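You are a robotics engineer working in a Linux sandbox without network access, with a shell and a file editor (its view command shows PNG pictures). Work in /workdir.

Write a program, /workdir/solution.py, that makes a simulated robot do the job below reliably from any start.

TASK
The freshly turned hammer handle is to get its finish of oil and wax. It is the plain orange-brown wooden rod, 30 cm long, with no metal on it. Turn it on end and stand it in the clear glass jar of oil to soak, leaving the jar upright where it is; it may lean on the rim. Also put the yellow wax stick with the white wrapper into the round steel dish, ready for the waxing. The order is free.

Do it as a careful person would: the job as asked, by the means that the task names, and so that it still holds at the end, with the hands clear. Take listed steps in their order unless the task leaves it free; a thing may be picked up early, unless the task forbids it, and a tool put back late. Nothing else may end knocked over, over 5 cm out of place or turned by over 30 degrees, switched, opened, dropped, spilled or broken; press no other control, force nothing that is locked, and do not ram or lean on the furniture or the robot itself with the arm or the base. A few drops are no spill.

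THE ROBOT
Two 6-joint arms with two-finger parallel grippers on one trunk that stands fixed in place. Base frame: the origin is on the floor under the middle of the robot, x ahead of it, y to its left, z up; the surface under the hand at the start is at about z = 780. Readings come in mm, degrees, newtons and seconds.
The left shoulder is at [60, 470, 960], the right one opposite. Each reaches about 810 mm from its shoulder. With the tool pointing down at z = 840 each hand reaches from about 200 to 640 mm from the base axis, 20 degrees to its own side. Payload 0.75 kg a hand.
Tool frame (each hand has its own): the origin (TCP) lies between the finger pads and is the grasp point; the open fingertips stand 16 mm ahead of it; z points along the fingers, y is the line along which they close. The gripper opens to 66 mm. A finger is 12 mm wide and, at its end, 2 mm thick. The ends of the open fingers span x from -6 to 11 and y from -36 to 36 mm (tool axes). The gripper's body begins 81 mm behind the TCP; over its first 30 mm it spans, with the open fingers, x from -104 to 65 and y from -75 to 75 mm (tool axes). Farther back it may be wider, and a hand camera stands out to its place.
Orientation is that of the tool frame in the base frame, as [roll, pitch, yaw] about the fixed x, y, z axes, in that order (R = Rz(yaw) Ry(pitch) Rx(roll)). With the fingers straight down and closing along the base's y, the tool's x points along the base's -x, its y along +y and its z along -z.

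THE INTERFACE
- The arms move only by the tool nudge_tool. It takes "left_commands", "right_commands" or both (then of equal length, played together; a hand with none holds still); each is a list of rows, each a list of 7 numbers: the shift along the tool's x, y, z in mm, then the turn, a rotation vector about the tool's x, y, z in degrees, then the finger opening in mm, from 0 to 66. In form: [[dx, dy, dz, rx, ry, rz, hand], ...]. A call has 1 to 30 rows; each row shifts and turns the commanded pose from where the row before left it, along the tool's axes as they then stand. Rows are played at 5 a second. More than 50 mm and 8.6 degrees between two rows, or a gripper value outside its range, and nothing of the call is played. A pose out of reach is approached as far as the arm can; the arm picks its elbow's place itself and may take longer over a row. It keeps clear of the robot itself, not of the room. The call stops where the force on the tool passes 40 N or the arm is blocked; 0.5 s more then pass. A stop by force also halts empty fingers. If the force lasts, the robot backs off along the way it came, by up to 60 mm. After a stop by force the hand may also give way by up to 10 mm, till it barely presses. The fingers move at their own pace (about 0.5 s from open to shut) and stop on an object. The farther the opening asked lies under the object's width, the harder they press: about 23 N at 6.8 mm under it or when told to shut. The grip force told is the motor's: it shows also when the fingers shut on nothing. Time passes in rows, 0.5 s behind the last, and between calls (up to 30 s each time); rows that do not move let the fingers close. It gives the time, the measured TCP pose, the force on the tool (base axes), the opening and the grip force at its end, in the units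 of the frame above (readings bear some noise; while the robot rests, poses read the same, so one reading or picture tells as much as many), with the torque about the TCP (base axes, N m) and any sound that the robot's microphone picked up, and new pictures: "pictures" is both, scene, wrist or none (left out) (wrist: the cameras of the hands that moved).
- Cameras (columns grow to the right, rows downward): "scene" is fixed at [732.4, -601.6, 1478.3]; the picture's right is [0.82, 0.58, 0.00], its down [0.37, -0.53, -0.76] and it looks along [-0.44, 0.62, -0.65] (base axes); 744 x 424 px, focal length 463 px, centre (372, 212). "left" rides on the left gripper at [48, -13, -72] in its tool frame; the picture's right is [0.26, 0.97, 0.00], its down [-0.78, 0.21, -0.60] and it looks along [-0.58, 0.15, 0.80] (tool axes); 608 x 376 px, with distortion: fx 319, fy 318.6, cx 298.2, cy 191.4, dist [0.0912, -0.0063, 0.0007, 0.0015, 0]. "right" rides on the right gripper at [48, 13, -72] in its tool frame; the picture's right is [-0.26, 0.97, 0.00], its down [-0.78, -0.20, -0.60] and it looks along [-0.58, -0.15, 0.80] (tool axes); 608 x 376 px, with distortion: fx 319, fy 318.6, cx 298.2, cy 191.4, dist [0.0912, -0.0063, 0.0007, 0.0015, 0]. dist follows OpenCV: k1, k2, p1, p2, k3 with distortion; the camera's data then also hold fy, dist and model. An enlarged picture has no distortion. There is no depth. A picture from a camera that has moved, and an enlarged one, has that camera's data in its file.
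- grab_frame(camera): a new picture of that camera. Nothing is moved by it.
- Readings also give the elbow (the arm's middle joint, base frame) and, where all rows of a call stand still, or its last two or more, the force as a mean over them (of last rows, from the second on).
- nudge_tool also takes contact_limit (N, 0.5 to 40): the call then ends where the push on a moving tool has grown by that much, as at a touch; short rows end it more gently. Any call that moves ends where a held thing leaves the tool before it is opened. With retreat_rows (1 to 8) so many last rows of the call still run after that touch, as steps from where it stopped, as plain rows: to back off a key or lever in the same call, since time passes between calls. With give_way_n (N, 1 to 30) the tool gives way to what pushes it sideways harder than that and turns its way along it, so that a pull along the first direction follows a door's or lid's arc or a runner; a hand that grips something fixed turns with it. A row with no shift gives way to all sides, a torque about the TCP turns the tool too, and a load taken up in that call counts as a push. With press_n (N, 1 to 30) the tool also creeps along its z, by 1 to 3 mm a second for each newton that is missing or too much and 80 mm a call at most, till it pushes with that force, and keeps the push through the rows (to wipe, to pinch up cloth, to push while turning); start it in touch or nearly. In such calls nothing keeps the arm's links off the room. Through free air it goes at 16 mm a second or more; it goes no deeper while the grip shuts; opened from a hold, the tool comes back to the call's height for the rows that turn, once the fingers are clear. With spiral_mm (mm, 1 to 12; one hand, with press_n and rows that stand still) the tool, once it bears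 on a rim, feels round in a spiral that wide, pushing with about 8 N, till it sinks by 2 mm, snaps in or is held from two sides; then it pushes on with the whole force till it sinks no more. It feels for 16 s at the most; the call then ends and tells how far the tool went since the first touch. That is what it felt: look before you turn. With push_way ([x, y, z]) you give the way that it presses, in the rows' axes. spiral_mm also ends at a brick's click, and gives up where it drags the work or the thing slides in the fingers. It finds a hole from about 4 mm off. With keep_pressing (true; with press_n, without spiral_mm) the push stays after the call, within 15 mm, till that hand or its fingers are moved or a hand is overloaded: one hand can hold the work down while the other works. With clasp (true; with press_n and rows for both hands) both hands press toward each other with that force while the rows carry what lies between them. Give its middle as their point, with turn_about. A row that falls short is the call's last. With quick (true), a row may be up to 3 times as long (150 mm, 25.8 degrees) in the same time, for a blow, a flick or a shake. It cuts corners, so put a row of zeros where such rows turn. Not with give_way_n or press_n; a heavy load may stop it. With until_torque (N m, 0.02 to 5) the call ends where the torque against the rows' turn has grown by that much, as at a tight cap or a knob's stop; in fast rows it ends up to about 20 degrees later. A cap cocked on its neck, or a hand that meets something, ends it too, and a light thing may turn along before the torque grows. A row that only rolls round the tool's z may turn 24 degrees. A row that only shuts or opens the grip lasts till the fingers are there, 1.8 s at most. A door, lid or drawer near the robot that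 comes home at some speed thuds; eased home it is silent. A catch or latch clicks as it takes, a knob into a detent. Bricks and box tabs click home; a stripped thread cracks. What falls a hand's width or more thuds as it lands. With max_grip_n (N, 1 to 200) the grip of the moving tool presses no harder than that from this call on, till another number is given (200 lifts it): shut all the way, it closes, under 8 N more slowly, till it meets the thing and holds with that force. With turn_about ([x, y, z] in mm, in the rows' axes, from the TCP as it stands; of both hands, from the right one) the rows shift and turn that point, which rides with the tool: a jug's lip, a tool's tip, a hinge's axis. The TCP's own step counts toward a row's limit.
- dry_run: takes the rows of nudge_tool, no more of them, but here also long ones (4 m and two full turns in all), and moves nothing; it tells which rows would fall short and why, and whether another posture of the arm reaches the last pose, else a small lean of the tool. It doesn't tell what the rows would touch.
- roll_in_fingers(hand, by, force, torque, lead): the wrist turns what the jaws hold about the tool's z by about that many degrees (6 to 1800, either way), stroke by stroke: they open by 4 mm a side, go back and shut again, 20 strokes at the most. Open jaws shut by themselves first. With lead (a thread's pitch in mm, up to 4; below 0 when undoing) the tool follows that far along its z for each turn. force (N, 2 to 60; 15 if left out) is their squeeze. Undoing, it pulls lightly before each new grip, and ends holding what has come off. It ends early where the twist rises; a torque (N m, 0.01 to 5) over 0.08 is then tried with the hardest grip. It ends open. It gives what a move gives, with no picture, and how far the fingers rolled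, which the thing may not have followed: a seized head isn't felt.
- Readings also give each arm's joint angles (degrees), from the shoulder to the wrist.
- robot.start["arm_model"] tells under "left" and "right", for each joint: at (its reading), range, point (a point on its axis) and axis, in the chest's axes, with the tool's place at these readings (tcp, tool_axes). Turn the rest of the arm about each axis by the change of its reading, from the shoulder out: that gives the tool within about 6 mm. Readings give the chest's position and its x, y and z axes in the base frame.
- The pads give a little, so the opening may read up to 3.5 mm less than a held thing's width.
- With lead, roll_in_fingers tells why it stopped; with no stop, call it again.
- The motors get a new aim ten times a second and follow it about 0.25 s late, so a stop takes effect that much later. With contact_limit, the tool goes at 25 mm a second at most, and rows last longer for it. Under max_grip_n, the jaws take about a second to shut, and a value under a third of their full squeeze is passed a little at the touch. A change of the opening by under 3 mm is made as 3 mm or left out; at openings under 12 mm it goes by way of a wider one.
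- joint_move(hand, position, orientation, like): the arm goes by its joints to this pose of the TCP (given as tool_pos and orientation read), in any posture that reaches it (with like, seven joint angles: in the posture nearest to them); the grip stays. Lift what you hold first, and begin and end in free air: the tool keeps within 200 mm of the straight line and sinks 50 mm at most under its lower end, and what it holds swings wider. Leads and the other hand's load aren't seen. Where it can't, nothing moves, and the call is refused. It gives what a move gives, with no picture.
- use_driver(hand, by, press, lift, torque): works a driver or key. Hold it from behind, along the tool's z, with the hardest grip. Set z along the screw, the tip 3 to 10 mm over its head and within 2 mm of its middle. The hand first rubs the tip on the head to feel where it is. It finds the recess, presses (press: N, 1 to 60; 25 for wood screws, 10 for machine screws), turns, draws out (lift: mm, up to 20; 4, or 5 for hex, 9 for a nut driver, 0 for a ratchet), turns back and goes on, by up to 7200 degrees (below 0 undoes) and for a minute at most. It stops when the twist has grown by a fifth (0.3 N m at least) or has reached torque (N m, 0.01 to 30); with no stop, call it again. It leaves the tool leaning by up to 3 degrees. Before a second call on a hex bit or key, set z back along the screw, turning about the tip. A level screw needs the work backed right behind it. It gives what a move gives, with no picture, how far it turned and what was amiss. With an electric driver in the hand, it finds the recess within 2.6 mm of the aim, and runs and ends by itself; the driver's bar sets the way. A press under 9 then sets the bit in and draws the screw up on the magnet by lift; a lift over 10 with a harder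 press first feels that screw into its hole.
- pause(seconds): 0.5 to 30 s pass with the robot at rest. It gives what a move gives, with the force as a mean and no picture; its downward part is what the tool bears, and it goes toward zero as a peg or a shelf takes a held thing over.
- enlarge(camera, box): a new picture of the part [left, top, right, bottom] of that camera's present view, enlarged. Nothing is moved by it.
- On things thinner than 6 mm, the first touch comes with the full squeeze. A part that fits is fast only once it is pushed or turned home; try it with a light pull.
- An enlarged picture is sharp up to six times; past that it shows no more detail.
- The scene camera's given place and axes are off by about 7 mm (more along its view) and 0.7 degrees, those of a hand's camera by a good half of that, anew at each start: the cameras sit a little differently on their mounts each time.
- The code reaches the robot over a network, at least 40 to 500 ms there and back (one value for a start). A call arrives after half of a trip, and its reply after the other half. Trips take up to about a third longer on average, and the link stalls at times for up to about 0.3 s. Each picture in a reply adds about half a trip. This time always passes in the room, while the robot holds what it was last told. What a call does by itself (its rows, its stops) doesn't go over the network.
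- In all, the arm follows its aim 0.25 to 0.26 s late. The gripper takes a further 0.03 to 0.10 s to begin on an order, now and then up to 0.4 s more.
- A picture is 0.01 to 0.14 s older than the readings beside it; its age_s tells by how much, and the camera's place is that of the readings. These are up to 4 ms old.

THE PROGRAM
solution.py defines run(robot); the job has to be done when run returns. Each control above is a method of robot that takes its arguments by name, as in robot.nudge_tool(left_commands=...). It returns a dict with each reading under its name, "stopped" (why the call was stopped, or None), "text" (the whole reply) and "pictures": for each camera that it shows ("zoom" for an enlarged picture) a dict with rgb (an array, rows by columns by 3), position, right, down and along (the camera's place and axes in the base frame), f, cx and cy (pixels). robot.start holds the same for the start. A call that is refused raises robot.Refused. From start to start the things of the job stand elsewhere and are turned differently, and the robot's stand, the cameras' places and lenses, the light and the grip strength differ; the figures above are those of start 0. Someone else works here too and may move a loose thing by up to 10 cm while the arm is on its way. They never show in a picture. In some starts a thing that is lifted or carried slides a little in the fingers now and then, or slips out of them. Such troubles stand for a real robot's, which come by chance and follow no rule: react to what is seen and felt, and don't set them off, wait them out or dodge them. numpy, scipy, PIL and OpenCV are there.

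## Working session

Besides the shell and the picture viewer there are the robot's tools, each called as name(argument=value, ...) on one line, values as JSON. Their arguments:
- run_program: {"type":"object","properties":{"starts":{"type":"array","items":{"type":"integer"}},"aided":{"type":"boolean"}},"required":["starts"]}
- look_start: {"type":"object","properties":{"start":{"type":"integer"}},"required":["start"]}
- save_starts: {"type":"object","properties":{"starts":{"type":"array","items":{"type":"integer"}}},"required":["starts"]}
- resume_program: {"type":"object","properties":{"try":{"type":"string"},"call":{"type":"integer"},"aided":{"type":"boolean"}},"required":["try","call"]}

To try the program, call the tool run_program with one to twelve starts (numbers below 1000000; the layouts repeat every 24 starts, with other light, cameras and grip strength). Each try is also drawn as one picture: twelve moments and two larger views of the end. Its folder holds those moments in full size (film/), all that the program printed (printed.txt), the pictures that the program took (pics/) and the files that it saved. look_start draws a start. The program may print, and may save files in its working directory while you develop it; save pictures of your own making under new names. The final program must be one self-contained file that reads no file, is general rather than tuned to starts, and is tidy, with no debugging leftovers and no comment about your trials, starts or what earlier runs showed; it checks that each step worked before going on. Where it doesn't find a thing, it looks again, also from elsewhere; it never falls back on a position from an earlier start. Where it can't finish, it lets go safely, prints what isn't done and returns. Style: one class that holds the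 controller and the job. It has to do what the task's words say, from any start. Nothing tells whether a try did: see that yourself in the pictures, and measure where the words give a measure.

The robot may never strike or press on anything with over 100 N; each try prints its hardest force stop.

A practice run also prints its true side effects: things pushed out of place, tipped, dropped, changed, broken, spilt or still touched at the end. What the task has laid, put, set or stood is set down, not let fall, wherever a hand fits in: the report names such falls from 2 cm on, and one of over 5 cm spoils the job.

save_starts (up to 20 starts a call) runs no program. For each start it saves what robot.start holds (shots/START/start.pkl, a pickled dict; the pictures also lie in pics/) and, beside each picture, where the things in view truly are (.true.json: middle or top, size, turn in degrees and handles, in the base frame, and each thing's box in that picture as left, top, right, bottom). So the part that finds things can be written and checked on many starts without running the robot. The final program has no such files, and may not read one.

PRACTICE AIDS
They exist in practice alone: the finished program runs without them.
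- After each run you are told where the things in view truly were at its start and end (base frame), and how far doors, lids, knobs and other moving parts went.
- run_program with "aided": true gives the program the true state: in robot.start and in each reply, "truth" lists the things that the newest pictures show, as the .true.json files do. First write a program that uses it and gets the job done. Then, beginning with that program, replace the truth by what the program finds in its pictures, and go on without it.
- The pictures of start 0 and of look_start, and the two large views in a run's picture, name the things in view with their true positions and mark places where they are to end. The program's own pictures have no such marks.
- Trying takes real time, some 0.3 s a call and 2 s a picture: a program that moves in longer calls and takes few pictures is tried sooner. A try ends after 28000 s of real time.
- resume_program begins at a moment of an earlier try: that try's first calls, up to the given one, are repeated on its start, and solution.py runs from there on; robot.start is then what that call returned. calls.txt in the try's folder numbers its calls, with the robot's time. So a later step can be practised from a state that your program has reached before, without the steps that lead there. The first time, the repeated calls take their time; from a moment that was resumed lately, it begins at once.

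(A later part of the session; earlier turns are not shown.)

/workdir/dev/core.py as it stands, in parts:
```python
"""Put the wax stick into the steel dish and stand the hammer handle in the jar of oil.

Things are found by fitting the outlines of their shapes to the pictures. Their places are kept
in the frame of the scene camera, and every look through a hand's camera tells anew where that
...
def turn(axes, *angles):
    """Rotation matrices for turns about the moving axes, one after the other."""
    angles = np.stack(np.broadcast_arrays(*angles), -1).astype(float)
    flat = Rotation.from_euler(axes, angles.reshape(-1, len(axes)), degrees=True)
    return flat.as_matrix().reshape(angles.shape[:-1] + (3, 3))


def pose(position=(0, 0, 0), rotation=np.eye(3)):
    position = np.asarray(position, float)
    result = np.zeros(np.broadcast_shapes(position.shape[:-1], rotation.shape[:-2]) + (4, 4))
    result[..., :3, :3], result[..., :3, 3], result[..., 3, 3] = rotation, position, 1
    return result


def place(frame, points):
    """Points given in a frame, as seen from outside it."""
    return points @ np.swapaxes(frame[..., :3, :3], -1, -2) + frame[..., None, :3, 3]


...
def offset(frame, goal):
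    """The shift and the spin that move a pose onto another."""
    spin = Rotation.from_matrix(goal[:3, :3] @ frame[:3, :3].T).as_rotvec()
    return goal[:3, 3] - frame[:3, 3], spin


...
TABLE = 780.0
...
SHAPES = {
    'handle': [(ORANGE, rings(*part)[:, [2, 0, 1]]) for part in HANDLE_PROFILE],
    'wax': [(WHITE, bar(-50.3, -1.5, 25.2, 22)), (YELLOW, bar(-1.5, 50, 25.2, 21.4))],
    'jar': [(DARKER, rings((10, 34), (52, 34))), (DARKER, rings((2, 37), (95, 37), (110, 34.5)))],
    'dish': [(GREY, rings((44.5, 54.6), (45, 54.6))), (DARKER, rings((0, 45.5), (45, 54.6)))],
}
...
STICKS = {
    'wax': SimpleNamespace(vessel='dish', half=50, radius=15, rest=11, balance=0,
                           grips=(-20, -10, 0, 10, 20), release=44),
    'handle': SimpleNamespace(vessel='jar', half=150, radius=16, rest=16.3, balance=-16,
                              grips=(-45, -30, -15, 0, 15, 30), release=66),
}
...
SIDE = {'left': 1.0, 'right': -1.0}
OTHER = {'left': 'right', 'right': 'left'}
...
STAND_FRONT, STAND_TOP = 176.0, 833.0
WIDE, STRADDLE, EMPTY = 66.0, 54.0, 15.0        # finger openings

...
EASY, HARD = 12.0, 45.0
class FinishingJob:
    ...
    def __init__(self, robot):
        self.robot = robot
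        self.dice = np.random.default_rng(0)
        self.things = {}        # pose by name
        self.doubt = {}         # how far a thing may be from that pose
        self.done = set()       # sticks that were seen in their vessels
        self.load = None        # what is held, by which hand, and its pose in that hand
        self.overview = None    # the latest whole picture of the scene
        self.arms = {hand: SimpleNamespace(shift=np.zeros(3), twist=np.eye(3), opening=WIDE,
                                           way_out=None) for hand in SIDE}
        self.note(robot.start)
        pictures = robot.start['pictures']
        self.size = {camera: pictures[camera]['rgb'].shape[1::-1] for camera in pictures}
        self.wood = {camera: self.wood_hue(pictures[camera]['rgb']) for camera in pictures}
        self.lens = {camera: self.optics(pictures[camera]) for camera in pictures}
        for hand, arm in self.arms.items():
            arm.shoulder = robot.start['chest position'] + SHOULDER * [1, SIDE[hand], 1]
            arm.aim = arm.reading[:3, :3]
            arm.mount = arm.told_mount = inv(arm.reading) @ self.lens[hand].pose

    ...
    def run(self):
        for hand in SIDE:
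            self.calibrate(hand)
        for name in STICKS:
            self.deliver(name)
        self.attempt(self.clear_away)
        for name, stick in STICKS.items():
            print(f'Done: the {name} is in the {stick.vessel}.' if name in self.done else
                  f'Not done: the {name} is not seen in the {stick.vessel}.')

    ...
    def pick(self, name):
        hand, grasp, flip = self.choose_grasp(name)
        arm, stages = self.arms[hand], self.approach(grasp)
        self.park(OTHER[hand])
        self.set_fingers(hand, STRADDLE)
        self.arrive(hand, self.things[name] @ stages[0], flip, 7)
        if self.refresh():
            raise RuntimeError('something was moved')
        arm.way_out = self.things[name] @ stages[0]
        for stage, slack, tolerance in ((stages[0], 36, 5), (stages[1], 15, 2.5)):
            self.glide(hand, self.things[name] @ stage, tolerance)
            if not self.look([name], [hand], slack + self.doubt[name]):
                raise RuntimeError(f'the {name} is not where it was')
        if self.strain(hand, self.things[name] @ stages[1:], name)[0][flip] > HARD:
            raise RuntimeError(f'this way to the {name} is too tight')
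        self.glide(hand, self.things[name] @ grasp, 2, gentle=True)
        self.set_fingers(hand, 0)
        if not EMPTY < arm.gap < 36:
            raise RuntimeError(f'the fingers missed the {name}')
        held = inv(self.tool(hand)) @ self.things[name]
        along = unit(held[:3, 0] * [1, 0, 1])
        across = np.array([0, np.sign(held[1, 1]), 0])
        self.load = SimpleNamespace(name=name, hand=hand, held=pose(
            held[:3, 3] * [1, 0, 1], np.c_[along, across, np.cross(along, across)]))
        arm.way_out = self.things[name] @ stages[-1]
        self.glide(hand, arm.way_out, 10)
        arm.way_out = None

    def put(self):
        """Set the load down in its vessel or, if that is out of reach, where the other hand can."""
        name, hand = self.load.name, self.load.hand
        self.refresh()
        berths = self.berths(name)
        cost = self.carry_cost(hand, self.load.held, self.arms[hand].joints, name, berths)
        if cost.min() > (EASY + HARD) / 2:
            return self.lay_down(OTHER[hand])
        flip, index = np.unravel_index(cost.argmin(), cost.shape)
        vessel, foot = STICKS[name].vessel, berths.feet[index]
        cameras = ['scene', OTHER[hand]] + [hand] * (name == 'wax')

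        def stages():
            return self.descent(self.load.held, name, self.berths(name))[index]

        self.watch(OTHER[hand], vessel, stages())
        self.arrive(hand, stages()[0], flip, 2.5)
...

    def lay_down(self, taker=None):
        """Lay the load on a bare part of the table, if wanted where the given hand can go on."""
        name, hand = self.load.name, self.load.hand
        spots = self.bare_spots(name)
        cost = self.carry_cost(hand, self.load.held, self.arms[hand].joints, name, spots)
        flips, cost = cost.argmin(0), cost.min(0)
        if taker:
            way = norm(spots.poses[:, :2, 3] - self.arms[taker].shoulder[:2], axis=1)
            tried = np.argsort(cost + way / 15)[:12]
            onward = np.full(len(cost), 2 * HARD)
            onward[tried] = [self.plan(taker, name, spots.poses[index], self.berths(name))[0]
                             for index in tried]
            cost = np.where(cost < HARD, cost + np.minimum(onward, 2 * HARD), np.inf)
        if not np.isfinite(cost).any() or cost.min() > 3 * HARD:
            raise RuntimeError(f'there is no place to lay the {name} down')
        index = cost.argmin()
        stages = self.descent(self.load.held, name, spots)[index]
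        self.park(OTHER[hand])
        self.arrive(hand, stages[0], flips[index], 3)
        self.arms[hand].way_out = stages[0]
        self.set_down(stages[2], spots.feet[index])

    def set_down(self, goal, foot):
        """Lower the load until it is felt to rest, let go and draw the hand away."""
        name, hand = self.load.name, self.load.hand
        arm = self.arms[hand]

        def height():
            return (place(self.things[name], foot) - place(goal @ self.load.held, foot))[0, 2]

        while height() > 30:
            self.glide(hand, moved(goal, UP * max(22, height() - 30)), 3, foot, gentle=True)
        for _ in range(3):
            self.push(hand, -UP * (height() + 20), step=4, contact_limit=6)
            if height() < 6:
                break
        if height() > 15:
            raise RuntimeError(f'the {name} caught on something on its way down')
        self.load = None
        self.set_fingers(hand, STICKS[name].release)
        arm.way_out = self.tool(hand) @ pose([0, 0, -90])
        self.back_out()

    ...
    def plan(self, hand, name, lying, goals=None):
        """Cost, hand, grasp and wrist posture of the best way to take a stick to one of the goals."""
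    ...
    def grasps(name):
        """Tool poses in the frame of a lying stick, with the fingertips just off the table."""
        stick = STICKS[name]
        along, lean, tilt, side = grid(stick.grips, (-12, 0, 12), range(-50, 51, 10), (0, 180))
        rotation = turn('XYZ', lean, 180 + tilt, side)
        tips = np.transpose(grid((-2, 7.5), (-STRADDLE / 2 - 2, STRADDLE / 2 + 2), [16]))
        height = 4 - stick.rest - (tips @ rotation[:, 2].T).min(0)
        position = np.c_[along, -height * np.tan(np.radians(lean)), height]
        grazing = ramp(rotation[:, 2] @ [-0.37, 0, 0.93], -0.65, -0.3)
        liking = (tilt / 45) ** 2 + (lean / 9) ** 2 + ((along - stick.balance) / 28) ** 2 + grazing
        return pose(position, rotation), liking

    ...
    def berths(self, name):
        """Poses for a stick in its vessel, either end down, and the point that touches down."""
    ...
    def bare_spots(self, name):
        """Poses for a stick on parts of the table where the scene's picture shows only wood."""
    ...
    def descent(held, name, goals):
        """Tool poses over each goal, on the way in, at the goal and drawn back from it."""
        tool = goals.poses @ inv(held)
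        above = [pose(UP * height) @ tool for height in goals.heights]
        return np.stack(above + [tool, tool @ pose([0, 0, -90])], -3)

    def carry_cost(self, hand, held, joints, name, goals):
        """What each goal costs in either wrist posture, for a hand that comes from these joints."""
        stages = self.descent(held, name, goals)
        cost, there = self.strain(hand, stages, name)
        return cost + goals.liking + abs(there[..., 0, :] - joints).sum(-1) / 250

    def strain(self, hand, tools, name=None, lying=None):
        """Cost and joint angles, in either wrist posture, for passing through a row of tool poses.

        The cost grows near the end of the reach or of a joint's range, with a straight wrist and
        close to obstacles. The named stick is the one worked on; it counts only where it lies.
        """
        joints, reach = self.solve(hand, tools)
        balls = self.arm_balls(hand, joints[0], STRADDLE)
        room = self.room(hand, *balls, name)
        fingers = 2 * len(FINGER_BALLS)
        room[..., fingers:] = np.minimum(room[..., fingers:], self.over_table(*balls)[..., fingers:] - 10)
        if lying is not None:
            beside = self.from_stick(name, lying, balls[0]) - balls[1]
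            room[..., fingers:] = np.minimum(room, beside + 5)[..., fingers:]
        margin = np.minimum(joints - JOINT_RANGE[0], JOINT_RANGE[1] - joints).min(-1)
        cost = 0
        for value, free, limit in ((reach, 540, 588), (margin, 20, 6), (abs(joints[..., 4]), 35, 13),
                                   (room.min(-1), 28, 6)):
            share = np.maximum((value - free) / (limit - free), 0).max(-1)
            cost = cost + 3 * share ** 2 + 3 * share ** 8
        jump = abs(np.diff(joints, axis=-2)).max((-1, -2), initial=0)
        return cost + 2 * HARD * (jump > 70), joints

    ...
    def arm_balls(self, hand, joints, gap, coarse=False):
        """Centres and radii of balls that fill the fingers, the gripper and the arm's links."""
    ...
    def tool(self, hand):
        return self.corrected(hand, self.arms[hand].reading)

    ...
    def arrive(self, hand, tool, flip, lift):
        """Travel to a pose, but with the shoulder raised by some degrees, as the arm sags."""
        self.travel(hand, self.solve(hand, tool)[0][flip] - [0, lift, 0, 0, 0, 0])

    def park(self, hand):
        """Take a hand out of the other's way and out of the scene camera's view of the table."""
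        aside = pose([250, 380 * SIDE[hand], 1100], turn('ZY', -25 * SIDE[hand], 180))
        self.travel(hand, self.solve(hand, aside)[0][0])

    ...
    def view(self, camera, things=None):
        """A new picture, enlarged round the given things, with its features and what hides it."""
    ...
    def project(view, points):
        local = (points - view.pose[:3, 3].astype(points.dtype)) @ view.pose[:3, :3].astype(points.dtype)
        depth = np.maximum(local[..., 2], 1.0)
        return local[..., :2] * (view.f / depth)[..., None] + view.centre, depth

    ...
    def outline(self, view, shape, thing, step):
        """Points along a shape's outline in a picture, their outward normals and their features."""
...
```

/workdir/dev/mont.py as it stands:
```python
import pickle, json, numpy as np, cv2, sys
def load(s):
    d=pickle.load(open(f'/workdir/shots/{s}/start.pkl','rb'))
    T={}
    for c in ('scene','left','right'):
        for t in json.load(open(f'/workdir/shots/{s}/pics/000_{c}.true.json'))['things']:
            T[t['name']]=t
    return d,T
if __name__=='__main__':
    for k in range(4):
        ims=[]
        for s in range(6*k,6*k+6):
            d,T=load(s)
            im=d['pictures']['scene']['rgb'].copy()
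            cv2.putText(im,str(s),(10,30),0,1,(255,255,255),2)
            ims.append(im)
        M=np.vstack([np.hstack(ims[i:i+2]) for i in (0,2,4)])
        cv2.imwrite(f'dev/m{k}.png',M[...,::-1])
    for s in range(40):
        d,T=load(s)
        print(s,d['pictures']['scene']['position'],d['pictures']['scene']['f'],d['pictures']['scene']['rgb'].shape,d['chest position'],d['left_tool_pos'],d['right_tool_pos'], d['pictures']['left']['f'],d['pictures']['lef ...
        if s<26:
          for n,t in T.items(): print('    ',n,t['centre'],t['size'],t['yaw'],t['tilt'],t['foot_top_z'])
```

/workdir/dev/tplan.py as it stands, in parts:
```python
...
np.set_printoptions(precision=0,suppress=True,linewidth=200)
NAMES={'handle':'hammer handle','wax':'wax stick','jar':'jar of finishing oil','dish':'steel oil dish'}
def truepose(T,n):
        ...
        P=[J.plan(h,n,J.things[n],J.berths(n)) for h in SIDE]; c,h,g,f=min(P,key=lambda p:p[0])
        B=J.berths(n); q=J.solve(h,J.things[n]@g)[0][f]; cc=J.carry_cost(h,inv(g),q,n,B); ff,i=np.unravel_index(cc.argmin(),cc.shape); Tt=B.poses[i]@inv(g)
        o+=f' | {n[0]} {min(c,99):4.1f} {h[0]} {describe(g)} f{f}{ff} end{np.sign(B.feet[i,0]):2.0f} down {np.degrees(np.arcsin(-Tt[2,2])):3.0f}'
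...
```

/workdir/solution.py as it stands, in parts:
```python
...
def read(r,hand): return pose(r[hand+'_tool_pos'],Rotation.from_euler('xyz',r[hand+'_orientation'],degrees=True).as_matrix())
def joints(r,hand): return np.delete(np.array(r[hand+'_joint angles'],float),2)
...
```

```bash
cd /workdir/dev && df -h /workdir | tail -1 && python3 - <<'E'
import re
s=open('core.py').read()
def rep(a,b,n=1):
    global s
    assert s.count(a)>=1,a
    if n==1: assert s.count(a)==1,(a,s.count(a))
    s=s.replace(a,b)
rep('''    angles = np.stack(np.broadcast_arrays(*angles), -1).astype(float)
    flat = Rotation.from_euler(axes, angles.reshape(-1, len(axes)), degrees=True)
    return flat.as_matrix().reshape(angles.shape[:-1] + (3, 3))
''','''    result = np.eye(3)
    for axis, angle in zip(axes, map(np.radians, angles)):
        k, i, j = np.roll([0, 1, 2], -'XYZ'.index(axis))
        step = np.zeros(np.shape(angle) + (3, 3))
        step[..., k, k] = 1
        step[..., i, i] = step[..., j, j] = np.cos(angle)
        step[..., j, i], step[..., i, j] = np.sin(angle), -np.sin(angle)
        result = result @ step
    return result
''')
rep("release=44","opening=44"); rep("release=66","opening=58")
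rep("WIDE, STRADDLE, EMPTY = 66.0, 54.0, 15.0        # finger openings","WIDE, EMPTY = 66.0, 15.0        # finger openings: the widest, and too narrow to hold a stick")
rep("""        self.set_fingers(hand, STRADDLE)
        self.arrive""","""        self.set_fingers(hand, STICKS[name].opening)
        self.arrive""")
rep("STICKS[name].release","STICKS[name].opening")
rep("self.set_fingers(hand, STRADDLE)","self.set_fingers(hand, STICKS['wax'].opening)")
rep("(-STRADDLE / 2 - 2, STRADDLE / 2 + 2)","(-stick.opening / 2 - 2, stick.opening / 2 + 2)")
rep("self.arm_balls(hand, joints[0], STRADDLE)","self.arm_balls(hand, joints[0], STICKS[name].opening if name else WIDE)")
rep("(margin, 20, 6)","(margin, 13, 3)")
rep("(lean / 9) ** 2","(lean / 7) ** 2")
rep("""        if cost.min() > (EASY + HARD) / 2:
            return self.lay_down(OTHER[hand])
""","""        if cost.min() > EASY and self.lay_down(min(cost.min(), HARD)):
            return
        if cost.min() > HARD:
            raise RuntimeError(f'the {hand} hand cannot bring the {name} any further')
""")
a=s.index("    def lay_down"); b=s.index("    def set_down")
s=s[:a]+'''    def lay_down(self, limit=None):
        """Lay the load on a bare part of the table; false if there is no fit place.

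        With a limit, the place must be one from which the vessel costs less than that to reach.
        """
        name, hand = self.load.name, self.load.hand
        spots = self.bare_spots(name)
        cost = self.carry_cost(hand, self.load.held, self.arms[hand].joints, name, spots)
        flips, cost = cost.argmin(0), cost.min(0)
        if limit:
            vessel = self.things[STICKS[name].vessel][:3, 3]
            taker = min(SIDE, key=lambda side: norm(self.arms[side].shoulder - vessel))
            way = norm(spots.poses[:, :3, 3] - self.arms[taker].shoulder, axis=1)
            onward = np.full(len(cost), np.inf)
            for index in np.argsort(cost + way / 25)[:12]:
                onward[index] = self.plan(taker, name, spots.poses[index], self.berths(name))[0]
            cost = cost + onward
        if cost.min() > (limit or HARD):
            return False
        index = cost.argmin()
        stages = self.descent(self.load.held, name, spots)[index]
        self.park(OTHER[hand])
        self.arrive(hand, stages[0], flips[index], 3)
        self.arms[hand].way_out = stages[0]
        self.set_down(stages[2], spots.feet[index])
        self.things.pop(name)
        return True

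'''+s[b:]
rep('''        return cost + 2 * HARD * (jump > 70), joints''','''        return cost + 2 * HARD * (jump > 70), joints''')
open('core.py','w').write(s)
E
cat > wrap.py <<'E'


# ---- development wrapper
import copy, pickle, time, traceback
np.set_printoptions(precision=1, suppress=True, linewidth=200)
TRUE = {'hammer handle': 'handle', 'wax stick': 'wax', 'jar of finishing oil': 'jar', 'steel oil dish': 'dish'}
LOG = open('log.txt', 'w')
def log(*a): print(*a, file=LOG, flush=True)
class Spy:
    def __init__(self, robot):
        self.r = robot; self.start = robot.start; self.Refused = robot.Refused; self.n = 0; self.pics = []; self.truth = {}; self.last = robot.start
    def __getattr__(self, name):
        def call(**k):
            try: r = getattr(self.r, name)(**k)
            except self.Refused as e:
                log('   refused', name, str(e)[:200]); raise
            self.n += 1
            if name == 'enlarge':
                p = dict(r['pictures']['zoom']); p['rgb'] = cv2.imencode('.png', p['rgb'])[1]; self.pics.append(p)
                for t in r.get('truth') or []:
                    if t['name'] in TRUE: self.truth[TRUE[t['name']]] = t
            else:
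                self.last = r
                if r['stopped']: log(f'   #{self.n} stopped:', r['stopped'])
                if 'sound' in r: log(f'   #{self.n} sound', r['sound'])
            return r
        return call
class Debug(FinishingJob):
    records = []; fits = []; count = 0
    def refine(self, view, shape, guess, play, reach=5.0):
        fit = super().refine(view, shape, guess, play, reach); self.fits.append((shape, view.pose.copy(), fit)); return fit
    def traced(self, method, *a):
        state = copy.deepcopy({k: v for k, v in self.__dict__.items() if k not in ('robot', 'overview')})
        self.robot.pics = []; self.fits.clear(); self.robot.truth = {}
        out = None
        try:
            out = getattr(super(), method)(*a); return out
        finally:
            self.records.append((method, a, state, self.robot.pics, self.robot.truth)); k = len(self.records) - 1
            names = {id(s): n for n, s in SHAPES.items()}
            log(f'[{k}] #{self.robot.n} {method}{a} -> {out}:', ' '.join(f'{f.view.camera[0]}:{names.get(id(s), "f")[0]} {f.score:.2f}/{f.seen:.2f}' for s, _, f in self.fits))
            ims = {}
            for s, P, f in self.fits:
                v = copy.copy(f.view); v.pose = P
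                if id(f.view) not in ims:
                    im = v.rgb[..., ::-1].copy(); im[v.clear == 0] = im[v.clear == 0] // 2 + np.uint8([50, 0, 0]); ims[id(f.view)] = im
                for u in self.project(v, place(f.pose, self.outline(v, s, f.pose, 4.0)[0]))[0]:
                    if abs(u).max() < 5000: cv2.circle(ims[id(f.view)], (int(u[0] * 4), int(u[1] * 4)), 4, (255, 255, 0) if f.score > .45 else (0, 0, 255), -1, 16, 2)
            for j, im in enumerate(ims.values()): cv2.imwrite(f'd{k:02d}_{j}.jpg', im)
            if method == 'look':
                log('      bias', *[f'{h[0]} {a_.shift} {np.degrees(Rotation.from_matrix(a_.twist).as_rotvec())}' for h, a_ in self.arms.items()])
                if self.load:
                    n = self.load.name; v = STICKS[n].vessel; T = self.robot.truth; X = self.things[n]
                    log('      held', self.load.held[:3, 3], 'axis', self.load.held[:3, 0] * 100, 'rel', X[:3, 3] - self.things[v][:3, 3], 'dir', X[:3, 0] * 100,
                        *(['TRUE', np.array(T[n]['centre']) - [*T[v]['centre'][:2], TABLE], T[n]['tilt'], T[n]['yaw']] if n in T and v in T else []))
    def look(self, *a): return self.traced('look', *a)
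    def calibrate(self, *a): return self.traced('calibrate', *a)
    def refresh(self): return self.traced('refresh') if not self.inner else super().refresh()
    inner = False
    def find(self, name, insist=True):
        out = self.traced('find', name, insist)
        if name in self.things: log('      at', self.things[name][:3, 3], self.things[name][:3, 0] * 100, name in self.done)
    def choose_grasp(self, name):
        t = time.time(); h, g, f = super().choose_grasp(name); z = g[:3, 2]
        log(f'GRASP {name} {h} at {g[0,3]:.0f} tilt {np.degrees(np.arcsin(z[0])):.0f} lean {np.degrees(np.arctan2(z[1],-z[2])):.0f} x{np.sign(g[0,0])} flip {f} {time.time()-t:.1f}s'); return h, g, f
    def push(self, hand, shift, spin=np.zeros(3), step=15.0, **o):
        a = self.arms[hand].reading; r = super().push(hand, shift, spin, step, **o); d, w = offset(a, self.arms[hand].reading)
        log(f'   #{self.robot.n} push {hand[0]} {shift} {np.degrees(spin)} got {d} {np.degrees(w)} F {np.array(self.robot.last[hand+"_ft_force"])} gap {self.arms[hand].gap} z {self.tool(hand)[2,3]:.1f}'); return r
    def swing(self, hand, joints):
        r = super().swing(hand, joints); log(f'   #{self.robot.n} swing {hand[0]} {joints} -> {self.arms[hand].joints - joints} at {self.tool(hand)[:3,3]} gap {self.arms[hand].gap} t {self.robot.last["clock"]}'); return r
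    def set_fingers(self, hand, opening):
        super().set_fingers(hand, opening); log(f'   #{self.robot.n} fingers {hand[0]} {opening} -> {self.arms[hand].gap} {self.robot.last[hand+"_grasp_force"]}')
    def attempt(self, step, *a):
        def logged(*b):
            try: return step(*b)
            except Exception as e:
                log('SETBACK', repr(e)); raise
        return super().attempt(logged, *a)
    def put(self): log('PUT'); return super().put()
    def lay_down(self, *a): log('LAY', a); return super().lay_down(*a)
    def set_down(self, *a): log('SET DOWN'); return super().set_down(*a)
def run(robot):
    J = Debug(Spy(robot)); t = time.time(); c = time.process_time()
    try: J.run()
    except Exception: log(traceback.format_exc()); print(traceback.format_exc()[-700:])
    log('END', J.robot.last['clock'], 'calls', J.robot.n, 'real', round(time.time() - t), 'cpu', round(time.process_time() - c))
    pickle.dump(J.records, open('records.pkl', 'wb'))
E
cat > build.sh <<'E'
#!/bin/bash
cd /workdir/dev
if [ "$1" = final ]; then cp core.py ../solution.py; else cat core.py wrap.py > ../solution.py; fi
python3 -c "import ast;ast.parse(open('/workdir/solution.py').read())"
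E
chmod +x build.sh; ./build.sh; sed -i 's/Tt=B.poses\[i\]@inv(g)/Tt=B.poses[i]@g/' tplan.py; python3 tplan.py
```

```text
/dev/vda        252G  1.7G   80G   3% /
 0 | w 11.0 r at  -20 tilt  20 lean -12 x-1 f00 end 1 down  64 | h  1.7 r at  -15 tilt -10 lean   0 x 1 f01 end 1 down -10 2.7s
 1 | w  6.1 r at   20 tilt  20 lean   0 x-1 f01 end-1 down  26 | h  0.8 r at  -15 tilt   0 lean   0 x-1 f00 end 1 down   0 2.1s
 2 | w  7.7 r at   10 tilt  20 lean  12 x 1 f00 end-1 down  35 | h  0.8 r at  -15 tilt   0 lean   0 x-1 f00 end 1 down   0 2.0s
 3 | w 10.4 r at  -20 tilt  20 lean -12 x-1 f00 end 1 down  64 | h  2.8 r at  -15 tilt -10 lean   0 x 1 f01 end 1 down -10 2.1s
 4 | w  1.7 r at    0 tilt  10 lean   0 x-1 f00 end 1 down  66 | h  3.6 r at  -15 tilt -10 lean   0 x 1 f01 end 1 down -10 2.0s
 5 | w 99.0 l at    0 tilt  40 lean  12 x-1 f00 end 1 down  79 | h  1.3 r at  -15 tilt -10 lean   0 x 1 f01 end 1 down -10 1.9s
 6 | w  9.0 l at  -20 tilt  40 lean  12 x-1 f00 end 1 down  80 | h  9.3 l at   15 tilt -40 lean -12 x 1 f00 end-1 down  40 2.1s
 7 | w  7.1 r at  -20 tilt -30 lean   0 x 1 f01 end 1 down  16 | h  0.8 r at  -15 tilt   0 lean   0 x-1 f00 end 1 down   0 2.0s
 8 | w  8.6 r at   20 tilt  20 lean  12 x-1 f00 end-1 down  25 | h  2.3 r at  -15 tilt -10 lean   0 x 1 f01 end 1 down -10 2.2s
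 9 | w  6.3 r at   10 tilt -30 lean -12 x 1 f00 end-1 down  73 | h 33.5 l at   30 tilt -40 lean -12 x 1 f00 end-1 down  40 2.2s
10 | w 13.5 r at   20 tilt  30 lean -12 x-1 f01 end-1 down  15 | h 11.3 l at   30 tilt -40 lean -12 x 1 f00 end-1 down  40 2.1s
11 | w  2.3 r at    0 tilt  10 lean   0 x 1 f00 end-1 down  46 | h  1.4 r at  -15 tilt -10 lean   0 x 1 f00 end 1 down -10 2.1s
12 | w 50.7 r at   10 tilt  30 lean  12 x-1 f01 end-1 down  15 | h  0.7 r at  -15 tilt   0 lean   0 x-1 f00 end 1 down   0 2.2s
13 | w  6.6 r at   20 tilt  30 lean   0 x-1 f01 end-1 down  16 | h  1.3 r at  -15 tilt -10 lean   0 x 1 f00 end 1 down -10 2.4s
14 | w  3.9 l at  -20 tilt  30 lean   0 x-1 f00 end 1 down  76 | h  1.1 r at  -15 tilt -10 lean   0 x 1 f00 end 1 down -10 2.1s
15 | w  1.6 l at    0 tilt  30 lean   0 x 1 f00 end 1 down  86 | h  6.2 l at   30 tilt -30 lean   0 x 1 f00 end-1 down  30 2.4s
16 | w  1.2 r at    0 tilt  10 lean   0 x 1 f00 end-1 down  46 | h  3.7 r at  -15 tilt -10 lean   0 x 1 f01 end 1 down -10 2.5s
17 | w  8.0 r at  -20 tilt -20 lean   0 x 1 f00 end 1 down  26 | h  4.9 r at  -15 tilt -10 lean   0 x 1 f01 end 1 down -10 2.4s
18 | w 99.0 r at  -10 tilt  30 lean -12 x-1 f01 end-1 down  15 | h  3.2 r at  -15 tilt -10 lean   0 x 1 f01 end 1 down -10 2.5s
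19 | w 11.3 l at  -20 tilt  40 lean  12 x-1 f00 end 1 down  80 | h  1.5 r at  -15 tilt -10 lean   0 x 1 f01 end 1 down -10 2.5s
20 | w 28.0 r at   20 tilt  40 lean   0 x-1 f01 end-1 down  16 | h  6.2 l at   30 tilt -30 lean   0 x 1 f00 end-1 down  30 2.4s
21 | w  8.2 r at  -20 tilt -30 lean   0 x 1 f00 end 1 down  16 | h  1.5 r at  -15 tilt -10 lean   0 x 1 f01 end 1 down -10 2.3s
22 | w  1.2 r at    0 tilt -10 lean   0 x-1 f00 end 1 down  46 | h  0.9 r at  -15 tilt   0 lean   0 x 1 f00 end 1 down   0 2.1s
23 | w  5.5 r at  -10 tilt   0 lean  12 x-1 f00 end 1 down  45 | h  1.4 r at  -15 tilt -10 lean   0 x 1 f01 end 1 down -10 2.0s
```

run_program(starts=[22], aided=true)

```text
start 22: the program ran to its end; ended at 120 s after 117 calls; force stops 0; side effects: none; picture: runs/006_start22/film.png
truly, at the start (base frame, mm): hammer handle middle [393.0, -220.0, 796.0], turned 0.0 degrees; jar of finishing oil middle [498.0, 91.0, 835.0], turned -80.0 degrees; wax stick middle [525.0, -147.0, 791.0], turned -171.0 degrees; steel oil dish middle [356.0, 60.0, 803.0], turned -129.0 degrees; centre punch middle [517.0, -278.0, 786.0], turned -86.0 degrees; caliper leg middle [596.0, -261.0, 784.0], turned to 0.0 degrees (shut 0.0, open 45.0)
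truly, at the end (base frame, mm): hammer handle middle [501.0, 86.0, 934.0], turned 53.0 degrees; jar of finishing oil middle [498.0, 91.0, 835.0], turned -80.0 degrees; wax stick middle [363.0, 70.0, 818.0], turned 72.0 degrees; steel oil dish middle [356.0, 60.0, 803.0], turned -129.0 degrees; centre punch middle [517.0, -278.0, 786.0], turned -86.0 degrees; coarse sanding block middle [530.0, -490.0, 795.0], turned -94.0 degrees
truly, parts that move: caliper leg turns from 0 (shut) to 45 (open) degrees: 0 at the start, 0 to 0 on the way, 0 at the end; left bench drawer slides from 0 (shut) to 340 (open) mm: 0 at the start, 0 to 0 on the way, 0 at the end
Done: the wax is in the dish.
Done: the handle is in the jar.
```

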